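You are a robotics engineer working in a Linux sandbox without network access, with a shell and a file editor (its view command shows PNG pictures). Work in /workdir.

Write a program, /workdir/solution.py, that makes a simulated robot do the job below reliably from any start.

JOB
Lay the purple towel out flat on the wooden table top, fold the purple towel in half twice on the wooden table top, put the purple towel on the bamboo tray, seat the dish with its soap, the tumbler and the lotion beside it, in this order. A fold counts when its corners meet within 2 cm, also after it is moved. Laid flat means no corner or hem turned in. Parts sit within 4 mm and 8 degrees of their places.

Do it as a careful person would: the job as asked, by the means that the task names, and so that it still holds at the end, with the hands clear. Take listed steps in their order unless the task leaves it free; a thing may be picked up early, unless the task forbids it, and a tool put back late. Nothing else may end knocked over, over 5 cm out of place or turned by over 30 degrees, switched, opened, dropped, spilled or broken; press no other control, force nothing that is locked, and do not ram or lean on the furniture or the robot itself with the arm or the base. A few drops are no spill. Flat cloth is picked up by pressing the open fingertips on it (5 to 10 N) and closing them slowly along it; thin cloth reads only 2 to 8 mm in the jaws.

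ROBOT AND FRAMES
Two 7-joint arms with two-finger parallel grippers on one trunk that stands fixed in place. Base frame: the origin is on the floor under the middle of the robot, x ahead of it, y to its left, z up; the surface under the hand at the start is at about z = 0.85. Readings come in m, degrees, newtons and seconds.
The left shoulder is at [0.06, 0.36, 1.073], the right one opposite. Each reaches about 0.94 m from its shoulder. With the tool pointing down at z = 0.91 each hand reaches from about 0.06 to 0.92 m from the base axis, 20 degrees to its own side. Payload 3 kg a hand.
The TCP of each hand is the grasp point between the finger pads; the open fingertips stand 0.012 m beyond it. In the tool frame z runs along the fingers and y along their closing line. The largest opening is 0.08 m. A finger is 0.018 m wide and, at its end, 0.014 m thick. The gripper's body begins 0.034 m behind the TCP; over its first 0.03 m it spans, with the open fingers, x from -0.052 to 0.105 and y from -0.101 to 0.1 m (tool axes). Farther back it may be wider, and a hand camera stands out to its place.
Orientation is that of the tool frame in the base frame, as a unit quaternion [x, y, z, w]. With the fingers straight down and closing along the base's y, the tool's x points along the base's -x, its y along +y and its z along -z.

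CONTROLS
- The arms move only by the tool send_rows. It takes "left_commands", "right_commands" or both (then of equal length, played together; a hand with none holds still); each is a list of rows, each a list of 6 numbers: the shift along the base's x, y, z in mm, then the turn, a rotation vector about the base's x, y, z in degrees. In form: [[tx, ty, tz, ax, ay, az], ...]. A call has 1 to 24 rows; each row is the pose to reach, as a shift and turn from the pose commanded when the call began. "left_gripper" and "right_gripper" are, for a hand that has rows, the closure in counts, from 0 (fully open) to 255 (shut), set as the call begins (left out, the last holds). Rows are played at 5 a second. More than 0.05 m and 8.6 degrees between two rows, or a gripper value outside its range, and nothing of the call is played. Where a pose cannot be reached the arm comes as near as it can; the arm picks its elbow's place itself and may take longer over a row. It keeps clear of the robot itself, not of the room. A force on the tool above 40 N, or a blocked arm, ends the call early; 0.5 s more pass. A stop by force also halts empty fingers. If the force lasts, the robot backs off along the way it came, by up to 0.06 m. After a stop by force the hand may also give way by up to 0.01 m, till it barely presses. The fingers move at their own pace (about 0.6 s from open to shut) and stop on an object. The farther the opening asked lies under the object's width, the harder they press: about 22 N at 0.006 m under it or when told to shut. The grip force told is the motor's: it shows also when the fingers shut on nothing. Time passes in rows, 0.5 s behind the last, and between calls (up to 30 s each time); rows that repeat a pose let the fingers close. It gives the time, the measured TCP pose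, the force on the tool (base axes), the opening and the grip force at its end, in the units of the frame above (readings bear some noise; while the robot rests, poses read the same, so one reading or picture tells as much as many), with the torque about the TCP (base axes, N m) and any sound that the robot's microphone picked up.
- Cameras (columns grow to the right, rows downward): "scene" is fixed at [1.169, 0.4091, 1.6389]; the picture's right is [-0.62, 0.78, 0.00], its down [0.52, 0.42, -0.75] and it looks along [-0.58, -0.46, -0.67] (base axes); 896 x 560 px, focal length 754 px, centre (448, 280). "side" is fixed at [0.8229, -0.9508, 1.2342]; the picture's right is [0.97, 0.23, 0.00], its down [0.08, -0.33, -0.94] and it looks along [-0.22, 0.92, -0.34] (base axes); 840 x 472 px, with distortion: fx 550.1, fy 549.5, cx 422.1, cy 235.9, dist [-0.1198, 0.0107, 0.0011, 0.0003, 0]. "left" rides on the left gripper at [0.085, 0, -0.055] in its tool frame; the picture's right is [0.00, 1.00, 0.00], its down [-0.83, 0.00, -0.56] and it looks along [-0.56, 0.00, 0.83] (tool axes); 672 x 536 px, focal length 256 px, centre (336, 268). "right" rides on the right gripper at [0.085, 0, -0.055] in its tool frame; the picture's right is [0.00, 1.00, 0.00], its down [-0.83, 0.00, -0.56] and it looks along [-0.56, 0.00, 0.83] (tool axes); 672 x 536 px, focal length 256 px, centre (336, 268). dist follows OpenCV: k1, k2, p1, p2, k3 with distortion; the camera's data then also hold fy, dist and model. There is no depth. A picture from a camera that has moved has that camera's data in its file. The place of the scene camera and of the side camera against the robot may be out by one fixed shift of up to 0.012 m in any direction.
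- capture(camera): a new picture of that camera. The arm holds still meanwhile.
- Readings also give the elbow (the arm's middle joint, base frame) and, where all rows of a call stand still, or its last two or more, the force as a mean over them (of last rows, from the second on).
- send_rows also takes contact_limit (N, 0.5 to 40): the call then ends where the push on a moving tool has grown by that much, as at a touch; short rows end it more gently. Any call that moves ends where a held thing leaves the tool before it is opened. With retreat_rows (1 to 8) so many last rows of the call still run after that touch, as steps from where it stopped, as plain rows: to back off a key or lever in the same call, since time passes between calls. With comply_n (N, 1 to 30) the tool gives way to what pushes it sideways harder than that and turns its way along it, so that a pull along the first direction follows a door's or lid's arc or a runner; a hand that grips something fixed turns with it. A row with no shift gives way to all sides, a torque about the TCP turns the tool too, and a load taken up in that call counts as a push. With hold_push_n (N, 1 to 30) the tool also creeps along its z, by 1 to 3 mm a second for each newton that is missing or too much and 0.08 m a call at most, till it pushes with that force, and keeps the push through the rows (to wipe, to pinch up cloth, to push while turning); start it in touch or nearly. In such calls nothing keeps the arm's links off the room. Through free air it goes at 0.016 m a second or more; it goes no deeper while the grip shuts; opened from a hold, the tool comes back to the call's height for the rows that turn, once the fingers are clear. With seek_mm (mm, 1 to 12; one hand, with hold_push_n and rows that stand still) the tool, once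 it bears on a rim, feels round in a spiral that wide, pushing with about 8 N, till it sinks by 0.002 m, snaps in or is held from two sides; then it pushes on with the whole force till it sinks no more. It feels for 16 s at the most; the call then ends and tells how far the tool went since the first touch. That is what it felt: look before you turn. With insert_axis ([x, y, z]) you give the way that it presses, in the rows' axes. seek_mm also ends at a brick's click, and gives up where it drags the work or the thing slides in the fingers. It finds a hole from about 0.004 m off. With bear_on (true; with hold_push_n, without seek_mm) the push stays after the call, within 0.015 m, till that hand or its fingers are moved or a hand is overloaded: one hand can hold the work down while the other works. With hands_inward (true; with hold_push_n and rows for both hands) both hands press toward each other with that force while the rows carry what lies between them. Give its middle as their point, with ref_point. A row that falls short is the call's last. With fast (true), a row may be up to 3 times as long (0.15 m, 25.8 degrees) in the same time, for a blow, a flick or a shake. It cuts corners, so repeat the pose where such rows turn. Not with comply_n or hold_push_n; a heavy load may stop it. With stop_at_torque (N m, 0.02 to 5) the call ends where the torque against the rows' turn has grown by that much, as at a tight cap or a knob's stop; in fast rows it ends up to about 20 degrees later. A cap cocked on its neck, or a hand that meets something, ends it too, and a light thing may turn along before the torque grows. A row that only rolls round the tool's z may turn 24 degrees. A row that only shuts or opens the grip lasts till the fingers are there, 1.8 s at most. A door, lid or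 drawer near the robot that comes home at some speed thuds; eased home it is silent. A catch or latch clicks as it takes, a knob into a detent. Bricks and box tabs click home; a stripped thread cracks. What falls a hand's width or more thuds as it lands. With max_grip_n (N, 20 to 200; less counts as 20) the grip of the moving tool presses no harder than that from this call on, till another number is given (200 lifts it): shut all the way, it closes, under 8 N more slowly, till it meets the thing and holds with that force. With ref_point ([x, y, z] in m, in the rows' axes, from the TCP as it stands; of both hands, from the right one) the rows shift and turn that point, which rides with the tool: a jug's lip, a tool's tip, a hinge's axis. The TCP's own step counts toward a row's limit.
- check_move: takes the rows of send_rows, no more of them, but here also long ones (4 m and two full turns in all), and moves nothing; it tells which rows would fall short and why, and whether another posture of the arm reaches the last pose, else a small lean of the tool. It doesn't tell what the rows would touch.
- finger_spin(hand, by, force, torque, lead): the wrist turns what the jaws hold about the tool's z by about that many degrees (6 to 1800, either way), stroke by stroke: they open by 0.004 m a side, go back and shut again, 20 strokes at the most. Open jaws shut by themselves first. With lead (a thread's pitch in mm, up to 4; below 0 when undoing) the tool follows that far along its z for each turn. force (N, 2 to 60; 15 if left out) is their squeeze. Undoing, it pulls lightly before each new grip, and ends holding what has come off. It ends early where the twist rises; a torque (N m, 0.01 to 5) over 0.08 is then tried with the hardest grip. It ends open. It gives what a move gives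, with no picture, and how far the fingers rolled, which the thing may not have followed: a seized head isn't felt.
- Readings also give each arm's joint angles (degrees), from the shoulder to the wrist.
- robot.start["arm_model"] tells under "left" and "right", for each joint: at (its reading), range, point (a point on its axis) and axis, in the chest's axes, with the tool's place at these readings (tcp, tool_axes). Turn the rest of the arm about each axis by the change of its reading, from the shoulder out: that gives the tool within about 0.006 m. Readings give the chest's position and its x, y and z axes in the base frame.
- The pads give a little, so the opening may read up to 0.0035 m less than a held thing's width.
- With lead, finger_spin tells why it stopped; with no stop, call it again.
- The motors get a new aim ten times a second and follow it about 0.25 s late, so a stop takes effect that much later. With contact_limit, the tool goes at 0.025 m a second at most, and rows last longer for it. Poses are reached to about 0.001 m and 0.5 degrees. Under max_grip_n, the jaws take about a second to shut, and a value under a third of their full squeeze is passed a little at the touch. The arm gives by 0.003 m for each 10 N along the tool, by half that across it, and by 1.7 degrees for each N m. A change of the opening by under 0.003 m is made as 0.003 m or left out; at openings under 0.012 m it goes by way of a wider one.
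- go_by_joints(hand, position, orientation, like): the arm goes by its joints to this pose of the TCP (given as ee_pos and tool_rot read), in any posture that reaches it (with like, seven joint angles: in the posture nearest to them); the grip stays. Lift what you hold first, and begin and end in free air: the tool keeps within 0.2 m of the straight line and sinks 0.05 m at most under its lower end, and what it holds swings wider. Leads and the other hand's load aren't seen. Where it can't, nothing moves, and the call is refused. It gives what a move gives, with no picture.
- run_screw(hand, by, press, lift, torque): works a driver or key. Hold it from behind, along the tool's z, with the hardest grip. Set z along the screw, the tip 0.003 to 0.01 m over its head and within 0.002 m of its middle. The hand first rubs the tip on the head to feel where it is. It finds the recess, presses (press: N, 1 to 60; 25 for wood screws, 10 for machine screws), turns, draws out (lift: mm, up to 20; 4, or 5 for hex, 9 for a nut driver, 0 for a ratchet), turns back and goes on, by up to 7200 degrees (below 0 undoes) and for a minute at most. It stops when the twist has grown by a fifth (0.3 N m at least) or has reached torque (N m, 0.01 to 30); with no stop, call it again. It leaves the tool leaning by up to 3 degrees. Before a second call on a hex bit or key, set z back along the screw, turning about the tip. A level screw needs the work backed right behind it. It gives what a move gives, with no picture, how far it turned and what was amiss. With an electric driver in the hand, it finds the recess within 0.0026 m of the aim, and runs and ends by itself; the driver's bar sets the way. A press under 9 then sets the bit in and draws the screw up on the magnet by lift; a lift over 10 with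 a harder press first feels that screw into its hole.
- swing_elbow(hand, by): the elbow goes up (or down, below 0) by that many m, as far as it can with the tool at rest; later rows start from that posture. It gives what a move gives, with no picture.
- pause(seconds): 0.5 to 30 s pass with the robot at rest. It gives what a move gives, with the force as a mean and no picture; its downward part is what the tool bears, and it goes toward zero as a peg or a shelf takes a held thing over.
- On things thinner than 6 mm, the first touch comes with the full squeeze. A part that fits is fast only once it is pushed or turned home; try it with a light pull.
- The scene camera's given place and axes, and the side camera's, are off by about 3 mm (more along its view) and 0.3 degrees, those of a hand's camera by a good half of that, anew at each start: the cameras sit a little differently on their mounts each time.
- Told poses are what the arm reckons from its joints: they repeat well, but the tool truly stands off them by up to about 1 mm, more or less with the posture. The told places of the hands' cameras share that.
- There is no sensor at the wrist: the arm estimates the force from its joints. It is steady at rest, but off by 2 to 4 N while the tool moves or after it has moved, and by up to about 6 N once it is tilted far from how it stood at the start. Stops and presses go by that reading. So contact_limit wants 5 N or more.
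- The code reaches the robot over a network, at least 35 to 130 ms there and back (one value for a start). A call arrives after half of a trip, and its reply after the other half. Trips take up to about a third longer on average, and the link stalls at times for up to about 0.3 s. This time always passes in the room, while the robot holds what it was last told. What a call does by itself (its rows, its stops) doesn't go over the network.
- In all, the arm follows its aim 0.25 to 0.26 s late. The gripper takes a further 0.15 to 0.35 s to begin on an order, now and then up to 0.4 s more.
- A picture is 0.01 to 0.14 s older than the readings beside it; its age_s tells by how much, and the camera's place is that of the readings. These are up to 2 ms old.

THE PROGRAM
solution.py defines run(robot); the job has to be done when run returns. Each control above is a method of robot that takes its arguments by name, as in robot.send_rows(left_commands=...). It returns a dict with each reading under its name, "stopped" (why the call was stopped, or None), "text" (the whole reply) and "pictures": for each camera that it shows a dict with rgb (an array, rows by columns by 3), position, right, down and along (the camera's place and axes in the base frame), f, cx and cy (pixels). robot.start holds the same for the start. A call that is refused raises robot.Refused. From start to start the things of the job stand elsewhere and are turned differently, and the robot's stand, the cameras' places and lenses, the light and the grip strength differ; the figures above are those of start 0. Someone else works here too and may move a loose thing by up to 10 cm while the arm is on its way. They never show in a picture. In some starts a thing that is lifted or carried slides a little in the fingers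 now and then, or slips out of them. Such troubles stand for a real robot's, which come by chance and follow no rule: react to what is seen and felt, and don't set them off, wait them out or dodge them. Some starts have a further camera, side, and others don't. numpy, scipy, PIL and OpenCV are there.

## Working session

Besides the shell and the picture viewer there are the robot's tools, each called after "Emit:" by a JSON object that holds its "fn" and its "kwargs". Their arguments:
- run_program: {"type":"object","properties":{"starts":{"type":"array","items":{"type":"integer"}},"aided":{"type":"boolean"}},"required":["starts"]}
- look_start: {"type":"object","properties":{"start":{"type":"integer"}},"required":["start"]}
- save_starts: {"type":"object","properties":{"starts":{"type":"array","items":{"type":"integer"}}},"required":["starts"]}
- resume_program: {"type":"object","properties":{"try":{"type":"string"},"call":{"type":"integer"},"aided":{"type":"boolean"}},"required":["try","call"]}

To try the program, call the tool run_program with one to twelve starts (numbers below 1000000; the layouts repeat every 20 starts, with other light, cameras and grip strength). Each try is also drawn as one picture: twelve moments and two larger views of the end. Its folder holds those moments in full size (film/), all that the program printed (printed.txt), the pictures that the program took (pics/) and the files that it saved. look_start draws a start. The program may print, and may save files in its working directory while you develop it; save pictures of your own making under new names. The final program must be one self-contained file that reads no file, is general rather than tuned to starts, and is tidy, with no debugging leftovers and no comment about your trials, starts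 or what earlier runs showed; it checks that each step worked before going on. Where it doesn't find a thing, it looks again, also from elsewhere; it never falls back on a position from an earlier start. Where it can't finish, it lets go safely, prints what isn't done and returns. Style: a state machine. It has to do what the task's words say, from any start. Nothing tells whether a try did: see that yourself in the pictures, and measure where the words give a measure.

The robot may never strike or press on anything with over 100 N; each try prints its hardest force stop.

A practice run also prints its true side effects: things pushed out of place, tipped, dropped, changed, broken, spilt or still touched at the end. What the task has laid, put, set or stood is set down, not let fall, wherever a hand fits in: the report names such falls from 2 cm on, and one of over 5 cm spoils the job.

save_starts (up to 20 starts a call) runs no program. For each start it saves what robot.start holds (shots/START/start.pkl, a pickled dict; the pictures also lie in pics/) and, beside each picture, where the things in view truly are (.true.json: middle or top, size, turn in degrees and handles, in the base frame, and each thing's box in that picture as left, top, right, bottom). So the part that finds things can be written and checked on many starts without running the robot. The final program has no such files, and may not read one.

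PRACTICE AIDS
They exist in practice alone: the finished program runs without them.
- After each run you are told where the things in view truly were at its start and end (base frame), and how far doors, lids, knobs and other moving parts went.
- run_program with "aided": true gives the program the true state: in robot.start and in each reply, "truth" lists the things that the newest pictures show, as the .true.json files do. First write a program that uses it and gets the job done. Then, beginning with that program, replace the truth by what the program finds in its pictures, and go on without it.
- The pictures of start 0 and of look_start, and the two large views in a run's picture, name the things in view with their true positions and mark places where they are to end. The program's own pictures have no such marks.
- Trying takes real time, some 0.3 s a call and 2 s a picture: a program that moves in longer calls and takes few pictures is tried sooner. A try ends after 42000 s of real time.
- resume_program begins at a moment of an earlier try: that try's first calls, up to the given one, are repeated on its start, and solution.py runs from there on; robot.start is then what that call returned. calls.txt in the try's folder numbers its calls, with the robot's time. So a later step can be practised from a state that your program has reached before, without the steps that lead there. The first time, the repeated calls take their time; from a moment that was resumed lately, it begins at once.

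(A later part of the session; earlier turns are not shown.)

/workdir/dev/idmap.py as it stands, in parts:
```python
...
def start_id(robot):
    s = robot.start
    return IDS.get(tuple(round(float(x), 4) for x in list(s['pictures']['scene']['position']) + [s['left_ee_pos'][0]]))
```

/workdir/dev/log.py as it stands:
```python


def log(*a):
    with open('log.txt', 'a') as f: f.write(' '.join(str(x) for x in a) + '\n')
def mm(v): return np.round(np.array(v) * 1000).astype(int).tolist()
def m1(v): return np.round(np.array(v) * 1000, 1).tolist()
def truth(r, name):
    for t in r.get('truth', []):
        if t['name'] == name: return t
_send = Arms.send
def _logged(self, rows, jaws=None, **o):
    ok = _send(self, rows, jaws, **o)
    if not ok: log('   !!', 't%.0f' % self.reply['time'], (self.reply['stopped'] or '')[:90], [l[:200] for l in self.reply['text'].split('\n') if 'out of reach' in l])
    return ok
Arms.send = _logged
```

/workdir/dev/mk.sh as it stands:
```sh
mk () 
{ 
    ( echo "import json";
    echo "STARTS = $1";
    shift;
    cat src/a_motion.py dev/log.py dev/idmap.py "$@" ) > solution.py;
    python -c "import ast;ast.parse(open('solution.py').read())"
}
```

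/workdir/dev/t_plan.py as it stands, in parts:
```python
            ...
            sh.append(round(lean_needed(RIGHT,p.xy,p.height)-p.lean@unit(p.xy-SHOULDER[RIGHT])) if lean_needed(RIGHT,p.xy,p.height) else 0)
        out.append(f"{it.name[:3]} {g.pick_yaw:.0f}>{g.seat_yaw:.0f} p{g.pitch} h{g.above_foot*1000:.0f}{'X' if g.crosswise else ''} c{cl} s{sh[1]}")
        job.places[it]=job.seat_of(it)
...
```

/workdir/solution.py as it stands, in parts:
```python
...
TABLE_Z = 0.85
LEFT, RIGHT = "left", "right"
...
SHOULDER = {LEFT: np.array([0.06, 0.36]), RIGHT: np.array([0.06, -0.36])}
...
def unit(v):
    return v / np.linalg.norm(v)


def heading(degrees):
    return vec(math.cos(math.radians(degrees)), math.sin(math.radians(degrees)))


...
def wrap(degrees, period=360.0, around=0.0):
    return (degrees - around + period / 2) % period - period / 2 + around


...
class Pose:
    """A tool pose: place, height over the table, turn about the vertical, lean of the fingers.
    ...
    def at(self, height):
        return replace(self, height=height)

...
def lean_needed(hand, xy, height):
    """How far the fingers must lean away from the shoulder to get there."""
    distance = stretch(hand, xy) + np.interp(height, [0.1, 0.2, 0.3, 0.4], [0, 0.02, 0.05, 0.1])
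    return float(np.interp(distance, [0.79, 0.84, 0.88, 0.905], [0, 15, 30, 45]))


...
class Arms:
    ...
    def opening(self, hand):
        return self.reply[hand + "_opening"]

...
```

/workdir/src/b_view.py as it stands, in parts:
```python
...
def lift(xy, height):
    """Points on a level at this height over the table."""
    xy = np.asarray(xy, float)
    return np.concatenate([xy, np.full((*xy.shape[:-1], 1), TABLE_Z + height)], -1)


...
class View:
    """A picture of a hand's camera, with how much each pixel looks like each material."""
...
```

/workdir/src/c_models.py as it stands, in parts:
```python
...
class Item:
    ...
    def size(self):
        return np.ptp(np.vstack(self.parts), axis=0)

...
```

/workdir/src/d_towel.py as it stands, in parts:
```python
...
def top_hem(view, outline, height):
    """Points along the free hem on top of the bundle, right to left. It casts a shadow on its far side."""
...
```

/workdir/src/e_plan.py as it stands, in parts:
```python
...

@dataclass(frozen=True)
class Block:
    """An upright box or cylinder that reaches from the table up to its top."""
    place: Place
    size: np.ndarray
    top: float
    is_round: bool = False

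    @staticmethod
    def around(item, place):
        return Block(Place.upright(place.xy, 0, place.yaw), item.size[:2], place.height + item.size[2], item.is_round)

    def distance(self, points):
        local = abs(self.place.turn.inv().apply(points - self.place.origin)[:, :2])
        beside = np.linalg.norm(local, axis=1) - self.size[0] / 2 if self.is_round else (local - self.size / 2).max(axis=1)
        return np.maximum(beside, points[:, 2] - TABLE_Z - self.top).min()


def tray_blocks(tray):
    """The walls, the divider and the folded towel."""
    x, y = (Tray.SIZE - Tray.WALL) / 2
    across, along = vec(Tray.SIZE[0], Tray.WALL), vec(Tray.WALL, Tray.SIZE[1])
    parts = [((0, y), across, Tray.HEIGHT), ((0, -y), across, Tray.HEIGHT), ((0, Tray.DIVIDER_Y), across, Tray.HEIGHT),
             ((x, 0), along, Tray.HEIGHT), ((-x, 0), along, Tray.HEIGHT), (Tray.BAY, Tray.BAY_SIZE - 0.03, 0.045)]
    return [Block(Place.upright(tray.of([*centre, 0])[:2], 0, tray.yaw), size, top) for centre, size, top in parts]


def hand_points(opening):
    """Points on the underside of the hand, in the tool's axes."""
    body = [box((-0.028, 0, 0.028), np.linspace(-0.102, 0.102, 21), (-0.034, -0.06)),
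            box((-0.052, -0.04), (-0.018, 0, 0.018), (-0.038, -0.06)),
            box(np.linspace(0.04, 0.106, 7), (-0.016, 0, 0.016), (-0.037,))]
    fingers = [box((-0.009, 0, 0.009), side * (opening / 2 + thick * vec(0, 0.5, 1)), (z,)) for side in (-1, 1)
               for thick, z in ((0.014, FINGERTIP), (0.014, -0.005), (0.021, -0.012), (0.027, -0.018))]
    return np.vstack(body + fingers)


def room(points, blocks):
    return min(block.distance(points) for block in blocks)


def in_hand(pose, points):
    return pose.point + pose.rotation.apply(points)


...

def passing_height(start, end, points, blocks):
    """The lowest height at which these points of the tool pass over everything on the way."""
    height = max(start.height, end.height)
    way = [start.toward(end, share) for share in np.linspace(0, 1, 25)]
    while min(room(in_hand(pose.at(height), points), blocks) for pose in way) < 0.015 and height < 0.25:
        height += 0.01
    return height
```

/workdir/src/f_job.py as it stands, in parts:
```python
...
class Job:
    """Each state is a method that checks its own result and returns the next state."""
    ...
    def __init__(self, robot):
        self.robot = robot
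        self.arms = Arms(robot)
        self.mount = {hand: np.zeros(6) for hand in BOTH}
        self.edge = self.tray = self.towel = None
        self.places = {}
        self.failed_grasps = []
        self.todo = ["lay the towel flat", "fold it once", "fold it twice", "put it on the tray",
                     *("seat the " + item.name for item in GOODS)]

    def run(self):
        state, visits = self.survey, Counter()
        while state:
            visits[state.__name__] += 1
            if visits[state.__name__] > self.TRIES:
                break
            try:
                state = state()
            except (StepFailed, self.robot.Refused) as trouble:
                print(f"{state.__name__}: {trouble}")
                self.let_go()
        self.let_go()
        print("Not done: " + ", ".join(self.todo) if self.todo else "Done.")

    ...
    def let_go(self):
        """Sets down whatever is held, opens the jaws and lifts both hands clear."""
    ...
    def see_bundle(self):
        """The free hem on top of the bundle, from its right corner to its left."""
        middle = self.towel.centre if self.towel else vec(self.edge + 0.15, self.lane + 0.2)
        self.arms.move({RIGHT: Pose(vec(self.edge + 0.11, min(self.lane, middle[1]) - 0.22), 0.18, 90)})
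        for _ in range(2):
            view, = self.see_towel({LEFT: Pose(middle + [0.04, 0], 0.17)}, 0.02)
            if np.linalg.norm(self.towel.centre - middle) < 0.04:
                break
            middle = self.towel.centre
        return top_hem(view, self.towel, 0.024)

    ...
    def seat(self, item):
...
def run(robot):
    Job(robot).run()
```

```bash
cd /workdir; python - <<'EOF'
import re
p='src/e_plan.py'; s=open(p).read()
old=s[s.index('@dataclass(frozen=True)\nclass Grasp'):s.index('def passing_height')]
new='''@dataclass(frozen=True)
class Grasp:
    """How the right hand takes an item and how it is turned at the seat."""
    item: Item
    above_foot: float
    width: float
    turn: float = 0.0
    pitch: float = 0.0
    pick_yaw: float = 0.0
    seat_yaw: float = 0.0

    def yaws(self, place):
        if self.item.is_round:
            return range(-90, 211, 30)
        first = wrap(place.yaw + self.turn, 180, -15)
        return [yaw for yaw in (first, first + 180) if yaw < 215]

    def pose(self, place, near_yaw):
        yaw = near_yaw if self.item.is_round else wrap(place.yaw + self.turn, 180, near_yaw)
        return Pose(place.xy, place.height + self.above_foot, yaw, self.pitch * heading(yaw))


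GRASPS = (Grasp(DISH, 0.02, 0.056),
          Grasp(SOAP, 0.025, 0.044), Grasp(SOAP, 0.025, 0.068, turn=90),
          Grasp(TUMBLER, 0.064, 0.056),
          Grasp(LOTION, 0.057, 0.03), Grasp(LOTION, 0.0765, 0.018))
APPROACH_GAP, RELEASE_GAP = 0.012, 0.008


def plan_grasp(item, place, seat, blocks, avoid):
    """The grasp that leaves most room at both ends with little turning and leaning."""
    def merit(grasp, at, yaw, gap):
        pose = grasp.pose(at, yaw)
        clear = room(in_hand(pose, hand_points(grasp.width + gap)), blocks)
        needed = lean_needed(RIGHT, pose.xy, pose.height + 0.05)
        short = max(0.0, needed - pose.lean @ unit(pose.xy - SHOULDER[RIGHT])) if needed else 0.0
        hidden = room(lift([at.xy - 0.055 * heading(yaw)], 0.065), blocks) < 0.008
        return 1000 * min(clear, 0.005) + 100 * min(clear, 0.02) - short - 2 * hidden

    best = (-np.inf, None)
    choices = enumerate(grasp for grasp in GRASPS if grasp.item is item)
    for (rank, grasp), pitch in itertools.product(choices, (0, -10, 10, -20, 20, -30, 30)):
        grasp = replace(grasp, pitch=pitch)
        picks = {yaw: merit(grasp, place, yaw, APPROACH_GAP) for yaw in grasp.yaws(place)}
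        puts = {yaw: merit(grasp, seat, yaw, RELEASE_GAP) for yaw in grasp.yaws(seat)}
        for (pick_yaw, pick), (seat_yaw, put) in itertools.product(picks.items(), puts.items()):
            effort = abs(pitch) / 15 + abs(pick_yaw - seat_yaw) / 90 + abs(seat_yaw - 60) / 200 + 3 * rank
            tried = any(other.item is item and abs(other.pick_yaw - pick_yaw) < 15 and other.pitch == pitch
                        for other in avoid)
            score = pick + put - effort - 20 * tried
            if score > best[0]:
                best = (score, replace(grasp, pick_yaw=pick_yaw, seat_yaw=seat_yaw))
    return best[1]


'''
open(p,'w').write(s.replace(old,new))
p='src/f_job.py'; s=open(p).read()
s=s.replace("self.edge = self.tray = self.towel = None","self.edge = self.tray = self.towel = self.hem = None")
s=s.replace('''    def run(self):
        state, visits = self.survey, Counter()
''','''    def run(self, state):
        visits = Counter()
        again_from = {self.spread_towel: self.bring_towel, self.fold_once: self.bring_towel}
''').replace('''                self.let_go()
        self.let_go()''','''                self.let_go()
                state = again_from.get(state, state)
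        self.let_go()''').replace("    Job(robot).run()","    job = Job(robot)\n    job.run(job.survey)")
s=s.replace("        return top_hem(view, self.towel, 0.024)","        return top_hem(view, self.towel, 0.024) if self.towel.size[0] < 0.22 else None")
open(p,'w').write(s)
EOF
sed -i "s/{'X' if g.crosswise else ''}/ w{g.width*1000:.0f}/" dev/t_plan.py; python dev/t_plan.py | egrep '^(0|2|4|12|13|17) '
cat > dev/wrap.py <<'EOF'


# ---------------------------------------------------------------- dev wrapper
import traceback, time as _time
def print(*a): log('  P', *a)
_N = [0]; _TAG = ['start']
_look = Job.look
def _pic(self, hand):
    r = self.robot.capture(camera=hand); _N[0] += 1
    a = self.arms.reply
    log('PIC', _N[0], _TAG[0], hand, 'open', '%.4f' % self.arms.opening(hand), json.dumps(dict(tcp=list(map(float, a[hand + '_ee_pos'])), q=list(map(float, a[hand + '_tool_rot'])), mount=list(map(float, self.mount[hand])), truth=r.get('truth', []))))
    self.last_truth = r
    for t in r.get('truth', []): self.seen[t['name']] = t
    return View(r['pictures'][hand], self.arms.pose[hand], self.arms.opening(hand), self.mount[hand])
Job.look = _pic
Job.seen = {}
def towel_line(job):
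    t = job.seen.get('purple towel')
    if not t or 'own_corners' not in t: return ''
    c = np.array(t['own_corners']); d = lambda i, j: np.linalg.norm(c[i] - c[j])
    return 'c0 %s rel %s d01 %.0f d32 %.0f max %.0f' % (mm(c[0] - [job.edge or 0, 0, TABLE_Z]), [mm(c[k] - c[0]) for k in (1, 2, 3)], 1000 * d(0, 1), 1000 * d(3, 2), 1000 * max(d(i, j) for i in range(4) for j in range(4)))
def goods_line(job):
    out = []
    for it, n in ((DISH, 'ribbed soap dish'), (SOAP, 'guest soap'), (TUMBLER, 'teal tumbler'), (LOTION, 'guest lotion bottle')):
        t, tr = job.seen.get(n), job.seen.get('bamboo guest tray')
        if t and tr: out.append('%s %s y%.0f' % (it.name, m1(np.array(t['centre']) - [*tr['centre'][:2], TABLE_Z]), t['yaw']))
    return ' | '.join(out)
def _state(name):
    f = getattr(Job, name)
    def g(self):
        _TAG[0] = name; t0 = self.arms.reply['time']; ok = False
        try:
            r = f(self); ok = True
            return r
        finally:
            log('S', name, 'ok' if ok else 'FAIL', 't%.0f-%.0f' % (t0, self.arms.reply['time']), 'call', getattr(self.robot, 'ncalls', ''), goods_line(self) if name.startswith('seat') or name == 'review' else towel_line(self))
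    g.__name__ = name
    setattr(Job, name, g)
for _n in [n for n in dir(Job) if n in ('survey', 'bring_towel', 'spread_towel', 'fold_once', 'turn_strip', 'fold_twice', 'swing_packet', 'carry_towel', 'review', 'size_up') or n.startswith('seat_') and n != 'seat_of']: _state(_n)
_pinch = Job.pinch
def _lp(self, grips, jaws, force, *a, **k):
    r = _pinch(self, grips, jaws, force, *a, **k); log('   pinch', jaws, [m1(self.arms.opening(h)) for h in grips]); return r
Job.pinch = _lp
_pg = plan_grasp
def plan_grasp(*a):
    g = _pg(*a); log('   grasp', g.item.name, 'h', g.above_foot, 'p', g.pitch, '%.0f>%.0f' % (g.pick_yaw, g.seat_yaw)); return g
_hp = held_place
def held_place(item, view, expected):
    p, met = _hp(item, view, expected); log('   held', item.name, 'met %.2f' % met, 'off', m1(p.origin - expected.origin), 'tilt %.1f' % p.tilt); return p, met
def run(robot):
    job = Job(robot); log('start', start_id(robot))
    for first in ('survey', 'seat_dish'):
        try:
            if first == 'survey' or ('seat the dish' in job.todo and job.tray): job.run(getattr(job, first))
        except Exception:
            log(traceback.format_exc())
    log('cpu %.0f' % _time.process_time())
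EOF
cat >> dev/mk.sh <<'EOF'
full () { ( echo "import json"; cat src/*.py dev/log.py dev/idmap.py dev/wrap.py "$@" ) > solution.py; python -c "import ast;ast.parse(open('solution.py').read())"; }
lg () { for d in runs/$1_*; do echo "== $d"; grep -v '^PIC' $d/log.txt | cut -c1-${2:-220}; done; }
EOF
source dev/mk.sh; full; echo ok
```

```text
0 dis -89>0 p0 h20 w56 c[14, 4] s0 | soa 36>0 p-30 h25 w44 c[12, 10] s0 | tum 30>30 p0 h64 w56 c[20, 22] s0 | lot 150>150 p-30 h76 w18 c[73, 5] s-9 0.2s
2 dis -89>0 p0 h20 w56 c[14, 4] s0 | soa 36>0 p0 h25 w44 c[9, 10] s0 | tum 60>60 p0 h64 w56 c[17, 19] s0 | lot 150>150 p0 h57 w30 c[48, 13] s0 0.2s
4 dis 87>0 p0 h20 w56 c[14, 4] s0 | soa 32>0 p-30 h25 w44 c[12, 10] s0 | tum 60>60 p0 h64 w56 c[20, 19] s0 | lot 150>150 p-10 h57 w30 c[55, 7] s-7 0.2s
12 dis 87>0 p0 h20 w56 c[14, 4] s0 | soa 32>0 p-30 h25 w44 c[13, 10] s0 | tum 60>60 p0 h64 w56 c[20, 19] s0 | lot 180>180 p-20 h76 w18 c[74, 16] s-2 0.2s
13 dis -88>0 p0 h20 w56 c[15, 4] s0 | soa -82>-90 p0 h25 w68 c[19, 2] s0 | tum 60>60 p0 h64 w56 c[22, 19] s0 | lot 150>150 p0 h57 w30 c[51, 13] s0 0.2s
17 dis 88>180 p0 h20 w56 c[14, 4] s0 | soa 33>0 p-30 h25 w44 c[11, 10] s0 | tum 60>60 p0 h64 w56 c[20, 19] s0 | lot 180>180 p-20 h76 w18 c[66, 16] s-3 0.2s
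ok
```

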